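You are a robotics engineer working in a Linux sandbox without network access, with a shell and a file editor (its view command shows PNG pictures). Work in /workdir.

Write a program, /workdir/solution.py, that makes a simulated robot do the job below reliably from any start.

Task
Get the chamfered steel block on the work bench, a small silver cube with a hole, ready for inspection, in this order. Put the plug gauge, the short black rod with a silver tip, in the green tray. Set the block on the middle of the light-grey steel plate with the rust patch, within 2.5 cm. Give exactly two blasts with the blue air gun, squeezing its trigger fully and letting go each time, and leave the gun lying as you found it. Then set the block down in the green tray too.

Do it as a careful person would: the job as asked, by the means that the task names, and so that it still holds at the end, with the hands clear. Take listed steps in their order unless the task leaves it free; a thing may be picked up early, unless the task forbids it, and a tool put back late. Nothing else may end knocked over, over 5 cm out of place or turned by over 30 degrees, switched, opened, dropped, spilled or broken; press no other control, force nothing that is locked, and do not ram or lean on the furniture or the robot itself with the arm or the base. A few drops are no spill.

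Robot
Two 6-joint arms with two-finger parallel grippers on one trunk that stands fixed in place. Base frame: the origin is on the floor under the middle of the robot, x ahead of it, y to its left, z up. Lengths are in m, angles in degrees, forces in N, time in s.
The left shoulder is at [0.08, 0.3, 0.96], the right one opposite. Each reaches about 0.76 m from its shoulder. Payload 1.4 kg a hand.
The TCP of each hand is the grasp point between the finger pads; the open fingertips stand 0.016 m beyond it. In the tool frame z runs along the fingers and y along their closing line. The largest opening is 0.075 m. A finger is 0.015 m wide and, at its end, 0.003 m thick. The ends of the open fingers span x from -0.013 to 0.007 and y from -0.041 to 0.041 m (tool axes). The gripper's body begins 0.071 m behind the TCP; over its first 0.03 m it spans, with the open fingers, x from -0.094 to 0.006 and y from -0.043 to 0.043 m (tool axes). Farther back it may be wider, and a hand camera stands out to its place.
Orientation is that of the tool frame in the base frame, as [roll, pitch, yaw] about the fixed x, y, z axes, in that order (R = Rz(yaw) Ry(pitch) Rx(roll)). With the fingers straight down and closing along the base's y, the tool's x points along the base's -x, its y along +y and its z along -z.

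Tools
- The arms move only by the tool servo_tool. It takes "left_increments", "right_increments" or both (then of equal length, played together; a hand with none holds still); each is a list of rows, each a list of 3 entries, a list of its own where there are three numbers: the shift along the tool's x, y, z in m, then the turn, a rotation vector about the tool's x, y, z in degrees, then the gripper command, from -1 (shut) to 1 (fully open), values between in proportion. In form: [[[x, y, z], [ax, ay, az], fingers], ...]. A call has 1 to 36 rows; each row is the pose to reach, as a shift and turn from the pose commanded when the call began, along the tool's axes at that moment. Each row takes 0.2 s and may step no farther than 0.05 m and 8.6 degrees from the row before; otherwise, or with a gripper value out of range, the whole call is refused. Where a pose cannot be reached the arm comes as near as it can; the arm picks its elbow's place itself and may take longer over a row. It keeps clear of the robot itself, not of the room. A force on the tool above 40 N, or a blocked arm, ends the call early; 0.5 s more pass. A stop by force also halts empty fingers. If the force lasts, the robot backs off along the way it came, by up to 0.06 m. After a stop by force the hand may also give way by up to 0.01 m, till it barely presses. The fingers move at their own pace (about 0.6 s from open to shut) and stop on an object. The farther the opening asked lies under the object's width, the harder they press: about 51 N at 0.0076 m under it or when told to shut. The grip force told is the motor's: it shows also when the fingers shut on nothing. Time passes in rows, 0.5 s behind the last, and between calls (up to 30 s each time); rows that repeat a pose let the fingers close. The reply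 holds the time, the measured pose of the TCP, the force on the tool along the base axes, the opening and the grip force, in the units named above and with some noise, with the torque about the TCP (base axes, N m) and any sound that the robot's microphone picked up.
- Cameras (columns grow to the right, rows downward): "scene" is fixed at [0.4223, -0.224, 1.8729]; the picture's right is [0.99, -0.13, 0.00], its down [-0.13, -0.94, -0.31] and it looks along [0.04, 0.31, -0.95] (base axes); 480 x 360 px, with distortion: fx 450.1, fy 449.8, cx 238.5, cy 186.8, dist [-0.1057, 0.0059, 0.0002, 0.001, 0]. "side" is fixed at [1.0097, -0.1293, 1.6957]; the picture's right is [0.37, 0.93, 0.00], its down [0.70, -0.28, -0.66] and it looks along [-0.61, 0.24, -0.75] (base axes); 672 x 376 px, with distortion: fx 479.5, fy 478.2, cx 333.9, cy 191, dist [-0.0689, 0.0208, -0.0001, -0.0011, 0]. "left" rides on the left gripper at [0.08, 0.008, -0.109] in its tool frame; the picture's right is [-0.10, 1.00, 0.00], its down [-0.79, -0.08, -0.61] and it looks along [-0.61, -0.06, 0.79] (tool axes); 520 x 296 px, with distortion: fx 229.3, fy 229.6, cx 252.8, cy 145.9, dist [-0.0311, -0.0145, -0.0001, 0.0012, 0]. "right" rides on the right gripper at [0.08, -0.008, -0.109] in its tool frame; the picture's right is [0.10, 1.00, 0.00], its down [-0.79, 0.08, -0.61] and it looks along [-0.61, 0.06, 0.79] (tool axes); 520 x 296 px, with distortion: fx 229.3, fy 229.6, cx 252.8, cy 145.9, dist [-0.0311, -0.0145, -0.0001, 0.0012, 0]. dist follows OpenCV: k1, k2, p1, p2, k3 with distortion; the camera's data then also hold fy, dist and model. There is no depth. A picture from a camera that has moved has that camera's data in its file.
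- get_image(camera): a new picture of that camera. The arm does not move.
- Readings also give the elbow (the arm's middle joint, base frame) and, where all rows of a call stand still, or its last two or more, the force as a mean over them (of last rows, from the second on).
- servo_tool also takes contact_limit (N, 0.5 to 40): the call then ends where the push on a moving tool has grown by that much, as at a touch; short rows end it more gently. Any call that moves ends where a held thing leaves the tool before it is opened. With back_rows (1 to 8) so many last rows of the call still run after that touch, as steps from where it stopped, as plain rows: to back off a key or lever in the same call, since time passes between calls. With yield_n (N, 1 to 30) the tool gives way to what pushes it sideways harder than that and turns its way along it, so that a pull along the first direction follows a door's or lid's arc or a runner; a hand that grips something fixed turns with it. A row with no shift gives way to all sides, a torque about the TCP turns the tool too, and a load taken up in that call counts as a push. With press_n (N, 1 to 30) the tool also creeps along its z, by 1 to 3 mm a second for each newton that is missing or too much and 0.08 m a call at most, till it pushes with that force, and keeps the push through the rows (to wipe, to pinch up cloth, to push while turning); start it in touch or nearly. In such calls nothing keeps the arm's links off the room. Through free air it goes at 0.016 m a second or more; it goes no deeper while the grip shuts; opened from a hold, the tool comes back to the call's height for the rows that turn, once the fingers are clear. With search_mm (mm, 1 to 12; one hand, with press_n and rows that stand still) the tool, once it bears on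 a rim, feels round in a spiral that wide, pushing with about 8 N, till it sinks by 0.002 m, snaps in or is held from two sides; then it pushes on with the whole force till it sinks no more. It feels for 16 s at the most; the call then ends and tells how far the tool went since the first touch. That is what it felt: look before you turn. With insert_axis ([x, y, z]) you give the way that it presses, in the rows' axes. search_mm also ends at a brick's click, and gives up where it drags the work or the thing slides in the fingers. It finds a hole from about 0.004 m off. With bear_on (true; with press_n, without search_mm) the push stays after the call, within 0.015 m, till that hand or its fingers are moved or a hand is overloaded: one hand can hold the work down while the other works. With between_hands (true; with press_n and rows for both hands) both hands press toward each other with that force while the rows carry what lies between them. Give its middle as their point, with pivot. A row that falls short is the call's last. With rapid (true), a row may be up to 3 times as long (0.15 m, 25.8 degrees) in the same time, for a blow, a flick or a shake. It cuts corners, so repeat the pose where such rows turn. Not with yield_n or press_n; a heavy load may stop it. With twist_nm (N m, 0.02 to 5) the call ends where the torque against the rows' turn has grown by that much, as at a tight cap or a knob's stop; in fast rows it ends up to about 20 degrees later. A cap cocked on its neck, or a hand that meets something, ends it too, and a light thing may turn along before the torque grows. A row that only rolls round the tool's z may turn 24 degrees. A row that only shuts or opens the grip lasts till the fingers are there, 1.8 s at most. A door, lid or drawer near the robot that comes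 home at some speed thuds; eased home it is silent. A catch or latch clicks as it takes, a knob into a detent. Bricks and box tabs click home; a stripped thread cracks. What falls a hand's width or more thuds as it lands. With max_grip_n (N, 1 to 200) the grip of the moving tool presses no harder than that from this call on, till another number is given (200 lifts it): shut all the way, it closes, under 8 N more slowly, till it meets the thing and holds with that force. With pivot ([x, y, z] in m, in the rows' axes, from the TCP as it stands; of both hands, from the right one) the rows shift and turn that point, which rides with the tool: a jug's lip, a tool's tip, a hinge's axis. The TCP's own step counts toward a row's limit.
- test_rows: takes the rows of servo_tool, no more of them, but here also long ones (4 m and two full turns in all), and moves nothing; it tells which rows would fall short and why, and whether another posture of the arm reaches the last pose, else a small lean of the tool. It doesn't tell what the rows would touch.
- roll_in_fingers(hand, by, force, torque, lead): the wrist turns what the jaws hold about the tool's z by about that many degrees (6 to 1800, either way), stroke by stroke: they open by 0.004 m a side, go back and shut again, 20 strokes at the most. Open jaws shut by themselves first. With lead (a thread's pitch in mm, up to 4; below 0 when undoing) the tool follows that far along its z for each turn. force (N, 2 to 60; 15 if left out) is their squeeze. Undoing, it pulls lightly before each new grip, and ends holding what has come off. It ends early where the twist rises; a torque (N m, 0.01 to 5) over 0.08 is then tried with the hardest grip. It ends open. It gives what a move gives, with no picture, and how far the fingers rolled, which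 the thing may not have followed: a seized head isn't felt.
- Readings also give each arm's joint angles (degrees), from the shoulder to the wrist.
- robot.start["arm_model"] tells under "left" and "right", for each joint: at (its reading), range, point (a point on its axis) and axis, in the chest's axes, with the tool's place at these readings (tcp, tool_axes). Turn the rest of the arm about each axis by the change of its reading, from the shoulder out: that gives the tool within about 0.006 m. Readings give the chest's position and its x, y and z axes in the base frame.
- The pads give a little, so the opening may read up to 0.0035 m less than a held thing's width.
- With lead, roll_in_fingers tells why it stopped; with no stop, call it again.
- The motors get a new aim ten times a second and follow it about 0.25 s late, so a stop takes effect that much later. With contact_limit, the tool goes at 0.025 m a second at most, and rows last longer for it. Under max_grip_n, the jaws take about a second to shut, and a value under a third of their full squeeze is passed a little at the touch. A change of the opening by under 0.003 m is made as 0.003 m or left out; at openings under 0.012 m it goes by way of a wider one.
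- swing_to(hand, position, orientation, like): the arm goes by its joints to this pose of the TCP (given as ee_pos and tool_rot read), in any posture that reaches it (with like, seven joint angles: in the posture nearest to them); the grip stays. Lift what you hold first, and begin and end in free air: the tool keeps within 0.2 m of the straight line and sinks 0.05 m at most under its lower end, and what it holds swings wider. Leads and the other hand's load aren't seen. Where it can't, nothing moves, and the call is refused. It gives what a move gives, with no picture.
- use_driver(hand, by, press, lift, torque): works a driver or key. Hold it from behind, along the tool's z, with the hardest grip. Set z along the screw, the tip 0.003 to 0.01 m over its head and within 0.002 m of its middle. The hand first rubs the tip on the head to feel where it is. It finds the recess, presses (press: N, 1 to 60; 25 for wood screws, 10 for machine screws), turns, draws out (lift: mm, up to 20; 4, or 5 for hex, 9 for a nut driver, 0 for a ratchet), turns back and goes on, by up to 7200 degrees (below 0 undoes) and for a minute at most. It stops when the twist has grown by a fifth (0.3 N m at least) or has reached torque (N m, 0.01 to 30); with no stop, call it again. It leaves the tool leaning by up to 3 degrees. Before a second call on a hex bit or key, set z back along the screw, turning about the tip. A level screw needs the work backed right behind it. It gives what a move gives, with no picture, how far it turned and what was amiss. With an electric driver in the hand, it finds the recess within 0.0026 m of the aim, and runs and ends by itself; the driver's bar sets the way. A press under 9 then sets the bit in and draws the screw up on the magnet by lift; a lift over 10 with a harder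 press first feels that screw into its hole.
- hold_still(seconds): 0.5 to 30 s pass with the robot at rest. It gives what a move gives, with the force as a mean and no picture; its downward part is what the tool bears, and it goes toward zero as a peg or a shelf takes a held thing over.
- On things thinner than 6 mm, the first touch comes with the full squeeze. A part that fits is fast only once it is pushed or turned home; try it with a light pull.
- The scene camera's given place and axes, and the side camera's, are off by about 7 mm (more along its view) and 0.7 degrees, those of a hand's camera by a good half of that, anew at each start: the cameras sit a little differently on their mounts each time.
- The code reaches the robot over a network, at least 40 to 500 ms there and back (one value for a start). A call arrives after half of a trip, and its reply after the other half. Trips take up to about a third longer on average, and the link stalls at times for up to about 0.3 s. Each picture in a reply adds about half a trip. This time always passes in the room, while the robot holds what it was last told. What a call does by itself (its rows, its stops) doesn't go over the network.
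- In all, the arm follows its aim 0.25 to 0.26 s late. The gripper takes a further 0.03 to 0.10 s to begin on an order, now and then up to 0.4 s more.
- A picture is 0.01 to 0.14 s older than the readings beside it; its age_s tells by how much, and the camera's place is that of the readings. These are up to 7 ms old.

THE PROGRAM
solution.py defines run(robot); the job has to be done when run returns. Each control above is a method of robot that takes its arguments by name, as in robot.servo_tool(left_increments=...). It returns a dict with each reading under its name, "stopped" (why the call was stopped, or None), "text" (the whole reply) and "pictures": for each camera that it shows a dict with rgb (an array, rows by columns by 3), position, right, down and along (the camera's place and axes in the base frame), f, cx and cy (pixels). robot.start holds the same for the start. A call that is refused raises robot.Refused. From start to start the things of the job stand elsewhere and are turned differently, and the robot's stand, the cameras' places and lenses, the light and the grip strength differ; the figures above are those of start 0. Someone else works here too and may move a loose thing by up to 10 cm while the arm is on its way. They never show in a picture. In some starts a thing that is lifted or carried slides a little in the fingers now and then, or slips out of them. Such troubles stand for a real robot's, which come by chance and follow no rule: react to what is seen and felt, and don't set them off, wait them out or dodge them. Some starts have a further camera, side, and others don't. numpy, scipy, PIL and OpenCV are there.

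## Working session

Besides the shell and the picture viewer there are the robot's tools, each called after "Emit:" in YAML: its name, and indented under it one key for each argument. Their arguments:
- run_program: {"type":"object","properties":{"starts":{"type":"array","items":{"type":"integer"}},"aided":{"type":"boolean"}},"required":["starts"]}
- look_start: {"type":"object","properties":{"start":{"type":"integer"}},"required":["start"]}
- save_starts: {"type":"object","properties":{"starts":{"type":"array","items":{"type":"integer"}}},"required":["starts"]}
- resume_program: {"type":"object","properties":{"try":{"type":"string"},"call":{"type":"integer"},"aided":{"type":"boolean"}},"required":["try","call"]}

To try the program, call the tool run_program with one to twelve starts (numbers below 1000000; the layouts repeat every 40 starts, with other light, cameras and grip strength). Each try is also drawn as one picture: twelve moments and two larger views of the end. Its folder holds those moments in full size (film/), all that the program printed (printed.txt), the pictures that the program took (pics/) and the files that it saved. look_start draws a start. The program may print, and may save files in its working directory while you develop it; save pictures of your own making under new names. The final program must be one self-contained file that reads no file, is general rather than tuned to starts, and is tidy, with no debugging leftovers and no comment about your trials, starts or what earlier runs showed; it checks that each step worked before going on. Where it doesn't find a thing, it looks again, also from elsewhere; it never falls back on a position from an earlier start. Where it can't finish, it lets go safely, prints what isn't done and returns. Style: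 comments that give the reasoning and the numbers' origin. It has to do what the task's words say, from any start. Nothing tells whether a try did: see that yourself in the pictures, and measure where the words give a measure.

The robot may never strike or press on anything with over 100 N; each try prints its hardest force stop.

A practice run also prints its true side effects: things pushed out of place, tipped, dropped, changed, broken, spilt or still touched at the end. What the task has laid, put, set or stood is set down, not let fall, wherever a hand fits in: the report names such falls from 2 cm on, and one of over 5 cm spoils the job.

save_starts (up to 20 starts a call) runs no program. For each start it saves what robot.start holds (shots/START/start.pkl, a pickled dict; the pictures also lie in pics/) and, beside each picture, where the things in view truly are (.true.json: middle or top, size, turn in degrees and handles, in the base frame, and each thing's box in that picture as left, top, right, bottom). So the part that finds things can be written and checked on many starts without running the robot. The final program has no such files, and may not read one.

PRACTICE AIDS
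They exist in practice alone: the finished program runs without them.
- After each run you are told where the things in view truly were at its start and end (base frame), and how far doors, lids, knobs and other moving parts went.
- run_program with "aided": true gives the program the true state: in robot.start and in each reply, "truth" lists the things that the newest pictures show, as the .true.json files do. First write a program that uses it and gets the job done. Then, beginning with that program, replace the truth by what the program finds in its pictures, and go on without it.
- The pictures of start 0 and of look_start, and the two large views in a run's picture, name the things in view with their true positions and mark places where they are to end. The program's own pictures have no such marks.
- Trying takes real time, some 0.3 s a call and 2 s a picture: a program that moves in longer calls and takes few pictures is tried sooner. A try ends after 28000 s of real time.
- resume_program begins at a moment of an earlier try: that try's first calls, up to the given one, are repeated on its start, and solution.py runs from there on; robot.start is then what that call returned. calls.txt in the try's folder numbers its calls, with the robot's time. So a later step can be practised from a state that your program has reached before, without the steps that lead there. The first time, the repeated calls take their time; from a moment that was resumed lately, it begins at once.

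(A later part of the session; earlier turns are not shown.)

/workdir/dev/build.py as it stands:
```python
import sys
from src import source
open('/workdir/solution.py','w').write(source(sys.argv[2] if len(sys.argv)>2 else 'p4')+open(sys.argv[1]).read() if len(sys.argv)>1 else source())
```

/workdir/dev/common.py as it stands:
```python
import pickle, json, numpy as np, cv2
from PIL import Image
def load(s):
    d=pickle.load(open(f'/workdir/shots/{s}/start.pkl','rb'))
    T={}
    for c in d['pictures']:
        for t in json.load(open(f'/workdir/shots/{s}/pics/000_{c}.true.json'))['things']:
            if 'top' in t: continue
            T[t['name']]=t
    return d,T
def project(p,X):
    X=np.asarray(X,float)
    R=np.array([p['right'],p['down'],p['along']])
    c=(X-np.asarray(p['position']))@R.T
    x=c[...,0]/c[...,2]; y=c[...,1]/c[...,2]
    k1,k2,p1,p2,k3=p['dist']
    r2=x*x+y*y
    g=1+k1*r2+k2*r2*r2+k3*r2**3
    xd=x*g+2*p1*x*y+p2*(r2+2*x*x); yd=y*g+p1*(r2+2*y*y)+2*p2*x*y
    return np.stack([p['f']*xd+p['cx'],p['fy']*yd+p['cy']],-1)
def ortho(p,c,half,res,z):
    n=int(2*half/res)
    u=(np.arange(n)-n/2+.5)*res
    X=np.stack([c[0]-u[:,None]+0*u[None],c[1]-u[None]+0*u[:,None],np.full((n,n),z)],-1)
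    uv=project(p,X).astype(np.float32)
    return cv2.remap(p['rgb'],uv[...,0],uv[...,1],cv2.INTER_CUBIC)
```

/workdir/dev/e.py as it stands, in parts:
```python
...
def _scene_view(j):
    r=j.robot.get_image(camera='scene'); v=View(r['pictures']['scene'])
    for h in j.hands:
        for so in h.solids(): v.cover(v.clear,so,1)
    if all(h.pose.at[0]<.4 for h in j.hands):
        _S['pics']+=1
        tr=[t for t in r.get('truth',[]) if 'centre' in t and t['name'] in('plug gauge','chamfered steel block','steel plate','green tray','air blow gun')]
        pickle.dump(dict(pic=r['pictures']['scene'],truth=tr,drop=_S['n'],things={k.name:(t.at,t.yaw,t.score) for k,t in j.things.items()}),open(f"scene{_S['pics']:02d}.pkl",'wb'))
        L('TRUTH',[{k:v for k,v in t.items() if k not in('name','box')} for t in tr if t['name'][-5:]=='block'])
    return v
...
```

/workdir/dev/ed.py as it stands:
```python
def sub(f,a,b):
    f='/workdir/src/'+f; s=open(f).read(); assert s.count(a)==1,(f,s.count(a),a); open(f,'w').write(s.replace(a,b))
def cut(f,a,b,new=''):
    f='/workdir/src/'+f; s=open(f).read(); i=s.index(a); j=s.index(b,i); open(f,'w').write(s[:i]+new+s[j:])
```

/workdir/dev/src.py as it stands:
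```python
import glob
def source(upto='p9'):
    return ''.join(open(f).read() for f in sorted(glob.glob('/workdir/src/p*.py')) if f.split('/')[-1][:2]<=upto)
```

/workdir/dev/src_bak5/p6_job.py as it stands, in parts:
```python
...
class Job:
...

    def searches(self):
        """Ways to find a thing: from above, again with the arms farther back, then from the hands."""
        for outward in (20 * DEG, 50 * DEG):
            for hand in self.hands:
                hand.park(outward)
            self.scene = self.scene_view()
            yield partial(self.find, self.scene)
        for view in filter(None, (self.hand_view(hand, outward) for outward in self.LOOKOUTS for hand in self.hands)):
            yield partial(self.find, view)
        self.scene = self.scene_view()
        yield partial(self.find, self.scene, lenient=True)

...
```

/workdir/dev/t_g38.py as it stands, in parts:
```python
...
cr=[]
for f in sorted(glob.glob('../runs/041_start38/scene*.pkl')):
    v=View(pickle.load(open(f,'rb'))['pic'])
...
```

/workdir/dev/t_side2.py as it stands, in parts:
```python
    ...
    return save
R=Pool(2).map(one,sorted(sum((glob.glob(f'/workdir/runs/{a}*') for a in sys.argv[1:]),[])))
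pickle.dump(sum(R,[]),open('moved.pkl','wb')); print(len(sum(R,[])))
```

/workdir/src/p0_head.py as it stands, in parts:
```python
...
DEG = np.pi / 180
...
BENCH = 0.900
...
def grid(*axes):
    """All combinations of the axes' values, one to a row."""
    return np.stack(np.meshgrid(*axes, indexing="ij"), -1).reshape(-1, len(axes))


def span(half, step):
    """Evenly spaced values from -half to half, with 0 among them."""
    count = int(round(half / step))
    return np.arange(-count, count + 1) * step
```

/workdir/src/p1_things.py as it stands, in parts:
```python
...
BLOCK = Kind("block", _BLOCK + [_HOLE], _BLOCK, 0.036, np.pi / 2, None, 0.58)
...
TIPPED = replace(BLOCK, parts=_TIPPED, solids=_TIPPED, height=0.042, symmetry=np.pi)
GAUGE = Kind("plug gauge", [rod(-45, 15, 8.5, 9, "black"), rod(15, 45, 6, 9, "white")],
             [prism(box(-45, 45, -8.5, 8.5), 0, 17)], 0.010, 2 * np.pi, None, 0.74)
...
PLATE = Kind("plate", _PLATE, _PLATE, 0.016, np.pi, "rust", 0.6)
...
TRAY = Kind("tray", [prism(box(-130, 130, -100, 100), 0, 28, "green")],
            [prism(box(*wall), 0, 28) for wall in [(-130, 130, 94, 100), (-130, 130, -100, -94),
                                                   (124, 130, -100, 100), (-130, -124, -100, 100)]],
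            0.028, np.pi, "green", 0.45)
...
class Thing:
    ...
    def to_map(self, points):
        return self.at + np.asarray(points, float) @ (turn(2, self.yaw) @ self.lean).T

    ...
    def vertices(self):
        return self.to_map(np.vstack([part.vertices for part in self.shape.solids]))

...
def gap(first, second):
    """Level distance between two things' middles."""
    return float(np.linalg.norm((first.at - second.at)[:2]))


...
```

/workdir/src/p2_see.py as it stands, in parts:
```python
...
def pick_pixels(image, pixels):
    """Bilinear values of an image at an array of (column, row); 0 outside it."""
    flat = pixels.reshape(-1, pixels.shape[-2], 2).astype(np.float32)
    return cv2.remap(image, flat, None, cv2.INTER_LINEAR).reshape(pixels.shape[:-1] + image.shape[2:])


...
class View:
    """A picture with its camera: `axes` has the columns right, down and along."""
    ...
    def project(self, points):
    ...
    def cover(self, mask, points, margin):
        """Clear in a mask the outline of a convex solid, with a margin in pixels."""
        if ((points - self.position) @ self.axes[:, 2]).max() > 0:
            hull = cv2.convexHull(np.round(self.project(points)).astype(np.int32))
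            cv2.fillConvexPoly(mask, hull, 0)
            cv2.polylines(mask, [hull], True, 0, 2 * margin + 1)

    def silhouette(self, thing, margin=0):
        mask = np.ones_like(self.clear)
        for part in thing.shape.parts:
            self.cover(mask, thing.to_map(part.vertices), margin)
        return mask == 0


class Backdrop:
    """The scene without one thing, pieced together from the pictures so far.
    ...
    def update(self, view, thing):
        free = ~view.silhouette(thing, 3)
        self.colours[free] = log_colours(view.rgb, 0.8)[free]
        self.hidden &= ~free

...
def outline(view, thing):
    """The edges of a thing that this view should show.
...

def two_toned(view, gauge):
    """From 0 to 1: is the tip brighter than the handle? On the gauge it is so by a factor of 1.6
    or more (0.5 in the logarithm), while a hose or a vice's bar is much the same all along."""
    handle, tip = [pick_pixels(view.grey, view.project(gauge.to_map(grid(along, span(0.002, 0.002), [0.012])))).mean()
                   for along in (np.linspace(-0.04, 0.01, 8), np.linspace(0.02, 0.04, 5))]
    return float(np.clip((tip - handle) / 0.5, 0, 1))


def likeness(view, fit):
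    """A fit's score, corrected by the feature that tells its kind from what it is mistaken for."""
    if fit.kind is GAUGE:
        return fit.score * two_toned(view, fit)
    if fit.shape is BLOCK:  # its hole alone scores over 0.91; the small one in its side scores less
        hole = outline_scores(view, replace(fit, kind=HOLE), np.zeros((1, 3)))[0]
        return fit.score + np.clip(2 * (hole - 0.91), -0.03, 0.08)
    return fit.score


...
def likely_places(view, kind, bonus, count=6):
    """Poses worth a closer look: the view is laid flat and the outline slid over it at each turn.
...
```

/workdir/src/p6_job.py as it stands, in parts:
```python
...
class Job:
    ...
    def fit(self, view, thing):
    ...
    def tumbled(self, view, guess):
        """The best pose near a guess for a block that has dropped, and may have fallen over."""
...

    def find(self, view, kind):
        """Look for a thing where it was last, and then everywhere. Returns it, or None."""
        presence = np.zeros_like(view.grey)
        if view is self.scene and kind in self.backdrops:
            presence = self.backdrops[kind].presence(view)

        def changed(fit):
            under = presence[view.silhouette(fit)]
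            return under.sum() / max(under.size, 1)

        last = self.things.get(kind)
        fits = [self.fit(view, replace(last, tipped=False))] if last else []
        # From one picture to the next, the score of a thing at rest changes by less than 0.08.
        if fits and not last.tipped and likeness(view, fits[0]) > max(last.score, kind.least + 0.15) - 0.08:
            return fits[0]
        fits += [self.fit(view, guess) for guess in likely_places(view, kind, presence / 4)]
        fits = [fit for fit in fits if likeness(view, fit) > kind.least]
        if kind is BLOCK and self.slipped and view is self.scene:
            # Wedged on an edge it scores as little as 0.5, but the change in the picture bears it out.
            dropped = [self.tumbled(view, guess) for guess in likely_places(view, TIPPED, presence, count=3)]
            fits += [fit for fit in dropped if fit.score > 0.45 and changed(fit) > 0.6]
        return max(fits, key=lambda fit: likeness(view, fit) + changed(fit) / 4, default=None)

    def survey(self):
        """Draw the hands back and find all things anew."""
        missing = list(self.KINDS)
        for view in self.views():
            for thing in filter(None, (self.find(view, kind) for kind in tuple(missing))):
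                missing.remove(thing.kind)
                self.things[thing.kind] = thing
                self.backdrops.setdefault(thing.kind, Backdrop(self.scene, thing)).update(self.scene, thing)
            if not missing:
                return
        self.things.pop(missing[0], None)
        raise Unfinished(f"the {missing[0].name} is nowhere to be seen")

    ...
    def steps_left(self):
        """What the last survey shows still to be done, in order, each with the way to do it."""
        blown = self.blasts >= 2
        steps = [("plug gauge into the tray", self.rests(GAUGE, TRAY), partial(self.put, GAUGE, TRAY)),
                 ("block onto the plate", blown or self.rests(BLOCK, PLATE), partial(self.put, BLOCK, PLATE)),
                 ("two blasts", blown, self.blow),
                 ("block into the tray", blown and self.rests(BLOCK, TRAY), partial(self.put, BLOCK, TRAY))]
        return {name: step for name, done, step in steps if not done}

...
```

View /workdir/dev/o.png

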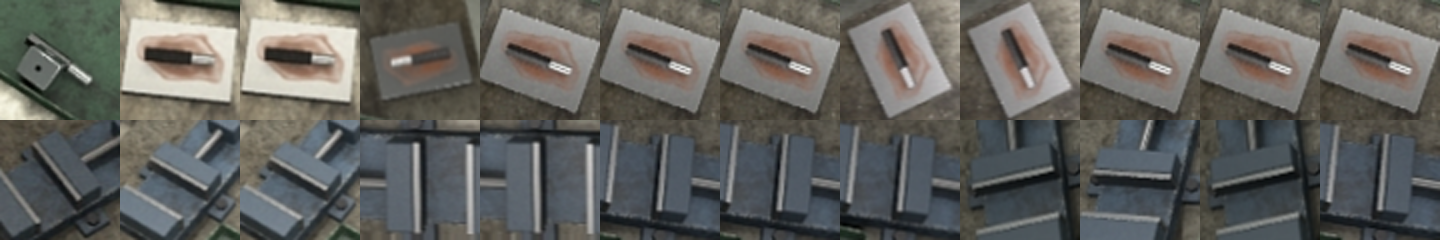

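```bash
cd /workdir/dev; python3 - <<'E'
from ed import *
cut('p2_see.py','def two_toned(','def likeness(','''def two_toned(view, gauge):
    """From 0 to 1: is the tip brighter than the handle? On the gauge it is so by a factor of 1.6
    or more (0.5 in the logarithm), while a hose or a vice's bar is much the same all along.
    Both are read over 8 mm of their width, as a highlight may run along their middle."""
    handle, tip = [pick_pixels(view.grey, view.project(gauge.to_map(grid(along, span(0.004, 0.002), [0.01])))).mean()
                   for along in (np.linspace(-0.04, 0.01, 8), np.linspace(0.02, 0.04, 5))]
    return float(np.clip((tip - handle) / 0.5, 0, 1))


''')
cut('p6_job.py','    def find(self','    def survey(','''    def find(self, view, kind):
        """Look for a thing where it was last, and then everywhere. Returns it, or None."""
        seen_before = view is self.scene and kind in self.backdrops
        presence = self.backdrops[kind].presence(view) if seen_before else np.zeros_like(view.grey)

        def merit(fit):
            """Parts of the vice come within 0.05 of the gauge's own score. But they never turn up
            anew in the picture, and they don't lie on the plate or in the tray."""
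            if not seen_before:
                return likeness(view, fit) + 0.1 * (fit.at[2] > BENCH)
            under = presence[view.silhouette(fit)]
            return likeness(view, fit) + (under.sum() / max(under.size, 1) - 0.5) / 4

        last = self.things.get(kind)
        fits = [self.fit(view, replace(last, tipped=False))] if last else []
        # From one picture to the next, the score of a thing at rest changes by less than 0.08.
        if fits and not last.tipped and likeness(view, fits[0]) > max(last.score, kind.least + 0.15) - 0.08:
            return fits[0]
        fits += [self.fit(view, guess) for guess in likely_places(view, kind, presence / 4)]
        if kind is BLOCK and self.slipped and seen_before:
            fits += [self.tumbled(view, guess) for guess in likely_places(view, TIPPED, presence, count=3)]
        best = max(fits, key=merit, default=None)
        return best if best and merit(best) > kind.least else None

''')
E
cat > t_rep.py <<'E'
"""replay saved survey pictures (with truth) through Job.find; report merits of winners that are wrong or weak"""
import sys,glob,pickle,time
from multiprocessing import Pool
from src import source
exec(source('p9').replace("        return best if best and merit(best)","        MER.append(sorted(((merit(f),f) for f in fits),key=lambda x:-x[0]))\n        return best if best and merit(best)"))
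MER=[]
NM={GAUGE:'plug gauge',BLOCK:'chamfered steel block',PLATE:'steel plate',TRAY:'green tray'}
def one(d):
    j=Job.__new__(Job); j.things={}; j.backdrops={}; j.slipped=False; o=[]; n=0
    for f in sorted(glob.glob(d+'/scene*.pkl')):
        p=pickle.load(open(f,'rb')); v=j.scene=View(p['pic']); T={t['name']:t for t in p['truth']}
        v.cover(v.clear,grid([.1,.42],[.28,.6],[.9,1.3]),1); v.cover(v.clear,grid([.1,.42],[-.28,-.6],[.9,1.3]),1)
        for k in Job.KINDS:
            j.slipped=p['drop']>0; MER.clear(); t=j.find(v,k)
            if k is PLATE: off=t.at[:2]-T['steel plate']['centre'][:2]
            if k in NM and NM[k] in T and MER:
                n+=1; tt=T[NM[k]]; e=t and np.linalg.norm(t.vertices.mean(0)[:2]-off-tt['centre'][:2])*1000
                m=MER[0]; other=next((x for x,ff in m if gap(ff,m[0][1])>.03),0)
                tilt=min(tt['tilt'],180-tt['tilt']) if k is BLOCK else 0
                if not t or e>15 or m[0][0]<k.least+.08 or m[0][0]-other<.12 or (tilt>45)!=t.tipped: o.append(f"{d[-11:]} {f[-6:-4]} {k.name} tilt{tilt} {'T' if t and t.tipped else ''} e{e or -1:.0f} merit {m[0][0]:.2f} next {other:.2f}")
            if t: j.things[k]=t; j.backdrops.setdefault(k,Backdrop(v,t)).update(v,t)
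    return o,n
R=Pool(2).map(one,sorted(sum((glob.glob(f'/workdir/runs/{a}*') for a in sys.argv[1:]),[])),1)
print('\n'.join(sum((r[0] for r in R),[]))); print(sum(r[1] for r in R),'searches')
E
time python3 t_rep.py 038 040 041
```

```text
038_start21 09 block tilt62 T e1 merit 0.60 next 0.49
038_start21 10 block tilt61 T e2 merit 0.60 next 0.46
038_start21 11 block tilt61 T e1 merit 0.65 next 0.26
038_start21 13 block tilt61 T e1 merit 0.64 next 0.43
038_start31 07 block tilt57  e17 merit 0.73 next 0.43
040_start21 05 block tilt62 T e1 merit 0.61 next 0.49
040_start21 09 block tilt29  e17 merit 0.74 next 0.71
040_start31 02 plug gauge tilt0  e30 merit 0.77 next 0.70
040_start31 03 plug gauge tilt0  e30 merit 0.80 next 0.68
040_start31 06 block tilt56  e14 merit 0.68 next 0.43
268 searches
real	7m7.454s
user	13m43.864s
sys	0m1.572s
```

```bash
cd /workdir/dev; grep "SURVEY\|FIND plug" ../runs/040_start31/log.txt | head -5 | grep -o "plug gauge [^|]*"; cat > t_g31.py <<'E'
import glob,pickle
from src import source
exec(source('p9'))
cr=[]; j=Job.__new__(Job); j.things={}; j.backdrops={}; j.slipped=False
for f in sorted(glob.glob('../runs/040_start31/scene*.pkl'))[:4]:
    p=pickle.load(open(f,'rb')); v=j.scene=View(p['pic']); T={t['name']:t for t in p['truth']}
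    for k in Job.KINDS[:4]:
        t=j.find(v,k)
        if t: j.things[k]=t; j.backdrops.setdefault(k,Backdrop(v,t)).update(v,t)
    print(f[-6:-4],T['plug gauge']['centre'],T['plug gauge']['yaw'],T['steel plate']['centre'],j.things[PLATE].at.round(3),t.at.round(3),round(t.yaw/DEG),round(t.score,2),two_toned(v,t))
    c=v.project(j.things[PLATE].at); im=cv2.resize(cv2.getRectSubPix(v.rgb,(80,80),tuple(map(float,c))),None,fx=5,fy=5,interpolation=cv2.INTER_CUBIC)
    for _,pts,_ in outline(v,t):
        for q in (v.project(pts)-c+40)*5: cv2.circle(im,tuple(map(int,q)),1,(255,255,0),-1)
    cr.append(im)
cv2.imwrite('o.png',np.hstack(cr)[...,::-1])
E
python3 t_g31.py
```

```text
plug gauge [616. -13. 916.] 0 s0.86 
plug gauge None 
plug gauge plug gauge [621.  18. 916.] 8 s0.80 gap 31
plug gauge [621.  18. 916.] 8 s0.80 
plug gauge [649. 133. 904.] -5 s0.92 
01 [0.61, 0.0, 0.925] 180.0 [0.61, 0.0, 0.908] [ 0.615 -0.012  0.9  ] [ 0.616 -0.013  0.916] 0 0.86 1.0
02 [0.618, 0.029, 0.924] -177.0 [0.61, 0.0, 0.908] [ 0.615 -0.012  0.9  ] [0.593 0.016 0.916] 185 0.71 1.0
03 [0.618, 0.029, 0.924] -177.0 [0.61, 0.0, 0.908] [ 0.615 -0.012  0.9  ] [0.593 0.016 0.916] 186 0.73 1.0
04 [0.643, 0.146, 0.912] 174.0 [0.61, 0.0, 0.908] [ 0.615 -0.012  0.9  ] [0.649 0.133 0.904] -5 0.92 1.0
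```

View /workdir/dev/o.png

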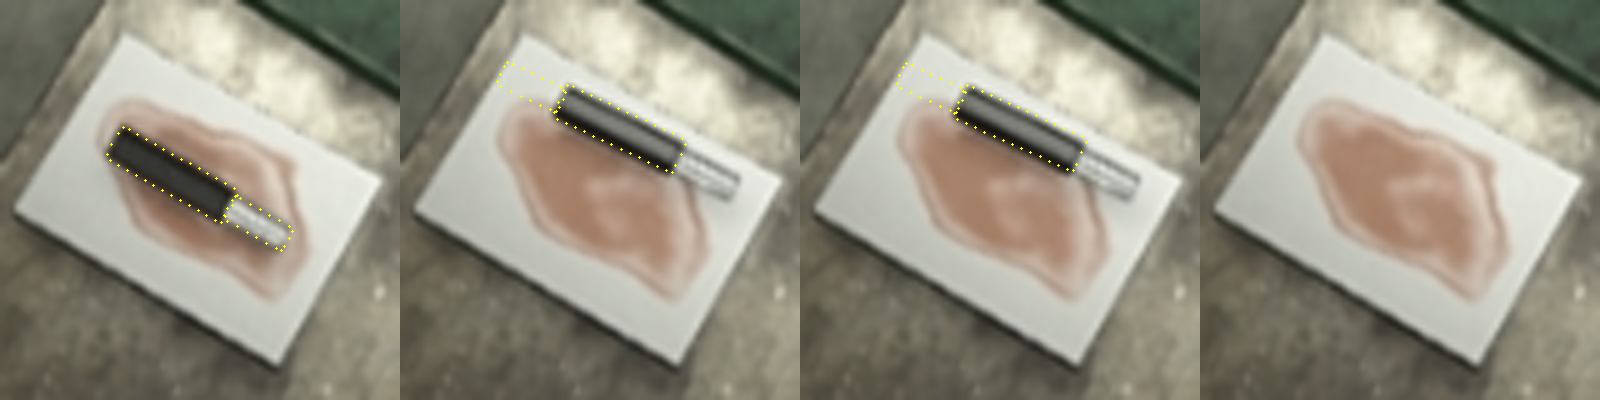

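```bash
cd /workdir/dev; cat t_first.py
```

```text
"""first survey on the saved starts"""
import sys,time
from multiprocessing import Pool
from src import source
exec(source('p9'))
from common import load
N={'steel plate':(PLATE,90),'green tray':(TRAY,0),'air blow gun':(GUN,-2),'plug gauge':(GAUGE,180),'chamfered steel block':(BLOCK,0)}
class Rb:
    def get_image(s,camera): return s.start
def one(s):
    d,T=load(s); rb=Rb(); rb.start=d; j=Job(rb); j.scene=v=j.scene_view(); E=[]
    for n,(k,dy) in N.items():
        f=j.find(v,k)
        if not f: return s,None,k.name
        j.things[k]=f; E.append([*((f.at[:2]-T[n]['centre'][:2])*1000),np.degrees(wrap(f.yaw-(T[n]['yaw']+dy)*DEG,k.symmetry)),f.score*(two_toned(v,f) if k is GAUGE else 1)])
    E=np.array(E); E[:,:2]-=np.median(E[:,:2],0); return s,E,None
R=Pool(2).map(one,[int(a) for a in sys.argv[1:]] or range(40))
np.set_printoptions(precision=2,suppress=True,linewidth=150)
print('missing',[(s,m) for s,E,m in R if m]); E=np.array([E for s,E,m in R if not m])
print('max abs err\n',abs(E[...,:3]).max(0).T); print('min score',E[...,3].min(0))
```

Emit:
save_starts:
  starts: [1000,1001,1002,1003,1004,1005,1006,1007,1008,1009,1010,1011,1012,1013,1014,1015,1016,1017,1018,1019]

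```text
shots/1000: start.pkl, pics/000_scene.true.json, pics/000_right.true.json, pics/000_left.true.json, pics/000_side.true.json
shots/1001: start.pkl, pics/000_scene.true.json, pics/000_right.true.json, pics/000_left.true.json, pics/000_side.true.json
shots/1002: start.pkl, pics/000_scene.true.json, pics/000_right.true.json, pics/000_left.true.json, pics/000_side.true.json
shots/1003: start.pkl, pics/000_scene.true.json, pics/000_right.true.json, pics/000_left.true.json, pics/000_side.true.json
shots/1004: start.pkl, pics/000_scene.true.json, pics/000_right.true.json, pics/000_left.true.json, pics/000_side.true.json
shots/1005: start.pkl, pics/000_scene.true.json, pics/000_right.true.json, pics/000_left.true.json, pics/000_side.true.json
shots/1006: start.pkl, pics/000_scene.true.json, pics/000_right.true.json, pics/000_left.true.json, pics/000_side.true.json
shots/1007: start.pkl, pics/000_scene.true.json, pics/000_right.true.json, pics/000_left.true.json, pics/000_side.true.json
shots/1008: start.pkl, pics/000_scene.true.json, pics/000_right.true.json, pics/000_left.true.json, pics/000_side.true.json
shots/1009: start.pkl, pics/000_scene.true.json, pics/000_right.true.json, pics/000_left.true.json, pics/000_side.true.json
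shots/1010: start.pkl, pics/000_scene.true.json, pics/000_right.true.json, pics/000_left.true.json, pics/000_side.true.json
shots/1011: start.pkl, pics/000_scene.true.json, pics/000_right.true.json, pics/000_left.true.json, pics/000_side.true.json
shots/1012: start.pkl, pics/000_scene.true.json, pics/000_right.true.json, pics/000_left.true.json, pics/000_side.true.json
shots/1013: start.pkl, pics/000_scene.true.json, pics/000_right.true.json, pics/000_left.true.json, pics/000_side.true.json
shots/1014: start.pkl, pics/000_scene.true.json, pics/000_right.true.json, pics/000_left.true.json, pics/000_side.true.json
shots/1015: start.pkl, pics/000_scene.true.json, pics/000_right.true.json, pics/000_left.true.json, pics/000_side.true.json
shots/1016: start.pkl, pics/000_scene.true.json, pics/000_right.true.json, pics/000_left.true.json, pics/000_side.true.json
shots/1017: start.pkl, pics/000_scene.true.json, pics/000_right.true.json, pics/000_left.true.json, pics/000_side.true.json
shots/1018: start.pkl, pics/000_scene.true.json, pics/000_right.true.json, pics/000_left.true.json, pics/000_side.true.json
shots/1019: start.pkl, pics/000_scene.true.json, pics/000_right.true.json, pics/000_left.true.json, pics/000_side.true.json
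```

Emit:
save_starts:
  starts: [1020,1021,1022,1023,1024,1025,1026,1027,1028,1029,1030,1031,1032,1033,1034,1035,1036,1037,1038,1039]

```text
shots/1020: start.pkl, pics/000_scene.true.json, pics/000_right.true.json, pics/000_left.true.json, pics/000_side.true.json
shots/1021: start.pkl, pics/000_scene.true.json, pics/000_right.true.json, pics/000_left.true.json, pics/000_side.true.json
shots/1022: start.pkl, pics/000_scene.true.json, pics/000_right.true.json, pics/000_left.true.json, pics/000_side.true.json
shots/1023: start.pkl, pics/000_scene.true.json, pics/000_right.true.json, pics/000_left.true.json, pics/000_side.true.json
shots/1024: start.pkl, pics/000_scene.true.json, pics/000_right.true.json, pics/000_left.true.json, pics/000_side.true.json
shots/1025: start.pkl, pics/000_scene.true.json, pics/000_right.true.json, pics/000_left.true.json, pics/000_side.true.json
shots/1026: start.pkl, pics/000_scene.true.json, pics/000_right.true.json, pics/000_left.true.json, pics/000_side.true.json
shots/1027: start.pkl, pics/000_scene.true.json, pics/000_right.true.json, pics/000_left.true.json, pics/000_side.true.json
shots/1028: start.pkl, pics/000_scene.true.json, pics/000_right.true.json, pics/000_left.true.json, pics/000_side.true.json
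shots/1029: start.pkl, pics/000_scene.true.json, pics/000_right.true.json, pics/000_left.true.json, pics/000_side.true.json
shots/1030: start.pkl, pics/000_scene.true.json, pics/000_right.true.json, pics/000_left.true.json, pics/000_side.true.json
shots/1031: start.pkl, pics/000_scene.true.json, pics/000_right.true.json, pics/000_left.true.json, pics/000_side.true.json
shots/1032: start.pkl, pics/000_scene.true.json, pics/000_right.true.json, pics/000_left.true.json, pics/000_side.true.json
shots/1033: start.pkl, pics/000_scene.true.json, pics/000_right.true.json, pics/000_left.true.json, pics/000_side.true.json
shots/1034: start.pkl, pics/000_scene.true.json, pics/000_right.true.json, pics/000_left.true.json, pics/000_side.true.json
shots/1035: start.pkl, pics/000_scene.true.json, pics/000_right.true.json, pics/000_left.true.json, pics/000_side.true.json
shots/1036: start.pkl, pics/000_scene.true.json, pics/000_right.true.json, pics/000_left.true.json, pics/000_side.true.json
shots/1037: start.pkl, pics/000_scene.true.json, pics/000_right.true.json, pics/000_left.true.json, pics/000_side.true.json
shots/1038: start.pkl, pics/000_scene.true.json, pics/000_right.true.json, pics/000_left.true.json, pics/000_side.true.json
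shots/1039: start.pkl, pics/000_scene.true.json, pics/000_right.true.json, pics/000_left.true.json, pics/000_side.true.json
```

```bash
cd /workdir/dev; time python3 t_first.py $(seq 0 39) $(seq 1000 1039)
```

```text
missing []
max abs err
 [[2.5  5.5  5.5  2.61 4.36]
 [1.5  6.2  6.   1.67 3.5 ]
 [1.   1.74 5.75 3.   2.45]]
min score [0.79 0.57 0.7  0.83 0.79]
real	8m38.409s
user	17m3.948s
sys	0m2.054s
```

```bash
cd /workdir/dev; python3 build.py; cd ..; wc -l solution.py; awk 'length>120{print FILENAME": "FNR}' solution.py; python3 - <<'E'
import ast,re
s=open('/workdir/solution.py').read(); t=ast.parse(s)
names=set()
for n in ast.walk(t):
    if isinstance(n,(ast.FunctionDef,ast.ClassDef)): names.add(n.name)
    elif isinstance(n,ast.Name) and isinstance(n.ctx,ast.Store): names.add(n.id)
    elif isinstance(n,ast.Attribute) and isinstance(n.ctx,ast.Store): names.add(n.attr)
    elif isinstance(n,ast.arg): names.add(n.arg)
    elif isinstance(n,ast.alias): names.add(n.asname or n.name)
print('used once:',[n for n in names if len(re.findall(r'\b'+n+r'\b',s))<2])
print([l for l in s.splitlines() if re.search(r'open\(|truth|pickle|start \d|trial|debug|print\(',l)])
E
python3 -m pyflakes solution.py 2>&1 | head -3; rm -rf dev/src_bak7; cp -r src dev/src_bak7; head -5 runs/039_start207/calls.txt; grep -n "\-1.0\]\|, -1\]" runs/039_start207/calls.txt | head -3 | cut -c1-200
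```

```text
1584 solution.py
used once: ['__getitem__']
['                print("Looking again:", upset)', '        print(f"Stopped, because {why}. Not done: {\', \'.join(job.steps_left()) or \'the last check\'}.")', '        print("Done: the plug gauge and the block are in the tray, and two blasts were given.")', '            print("Not done: the block has fallen on its side and couldn\'t be stood up again.")']
python3.13: No module named pyflakes
1 2.7 s servo_tool
2 5.3 s servo_tool
3 5.3 s get_image
4 21.4 s servo_tool
5 22.5 s hold_still
```

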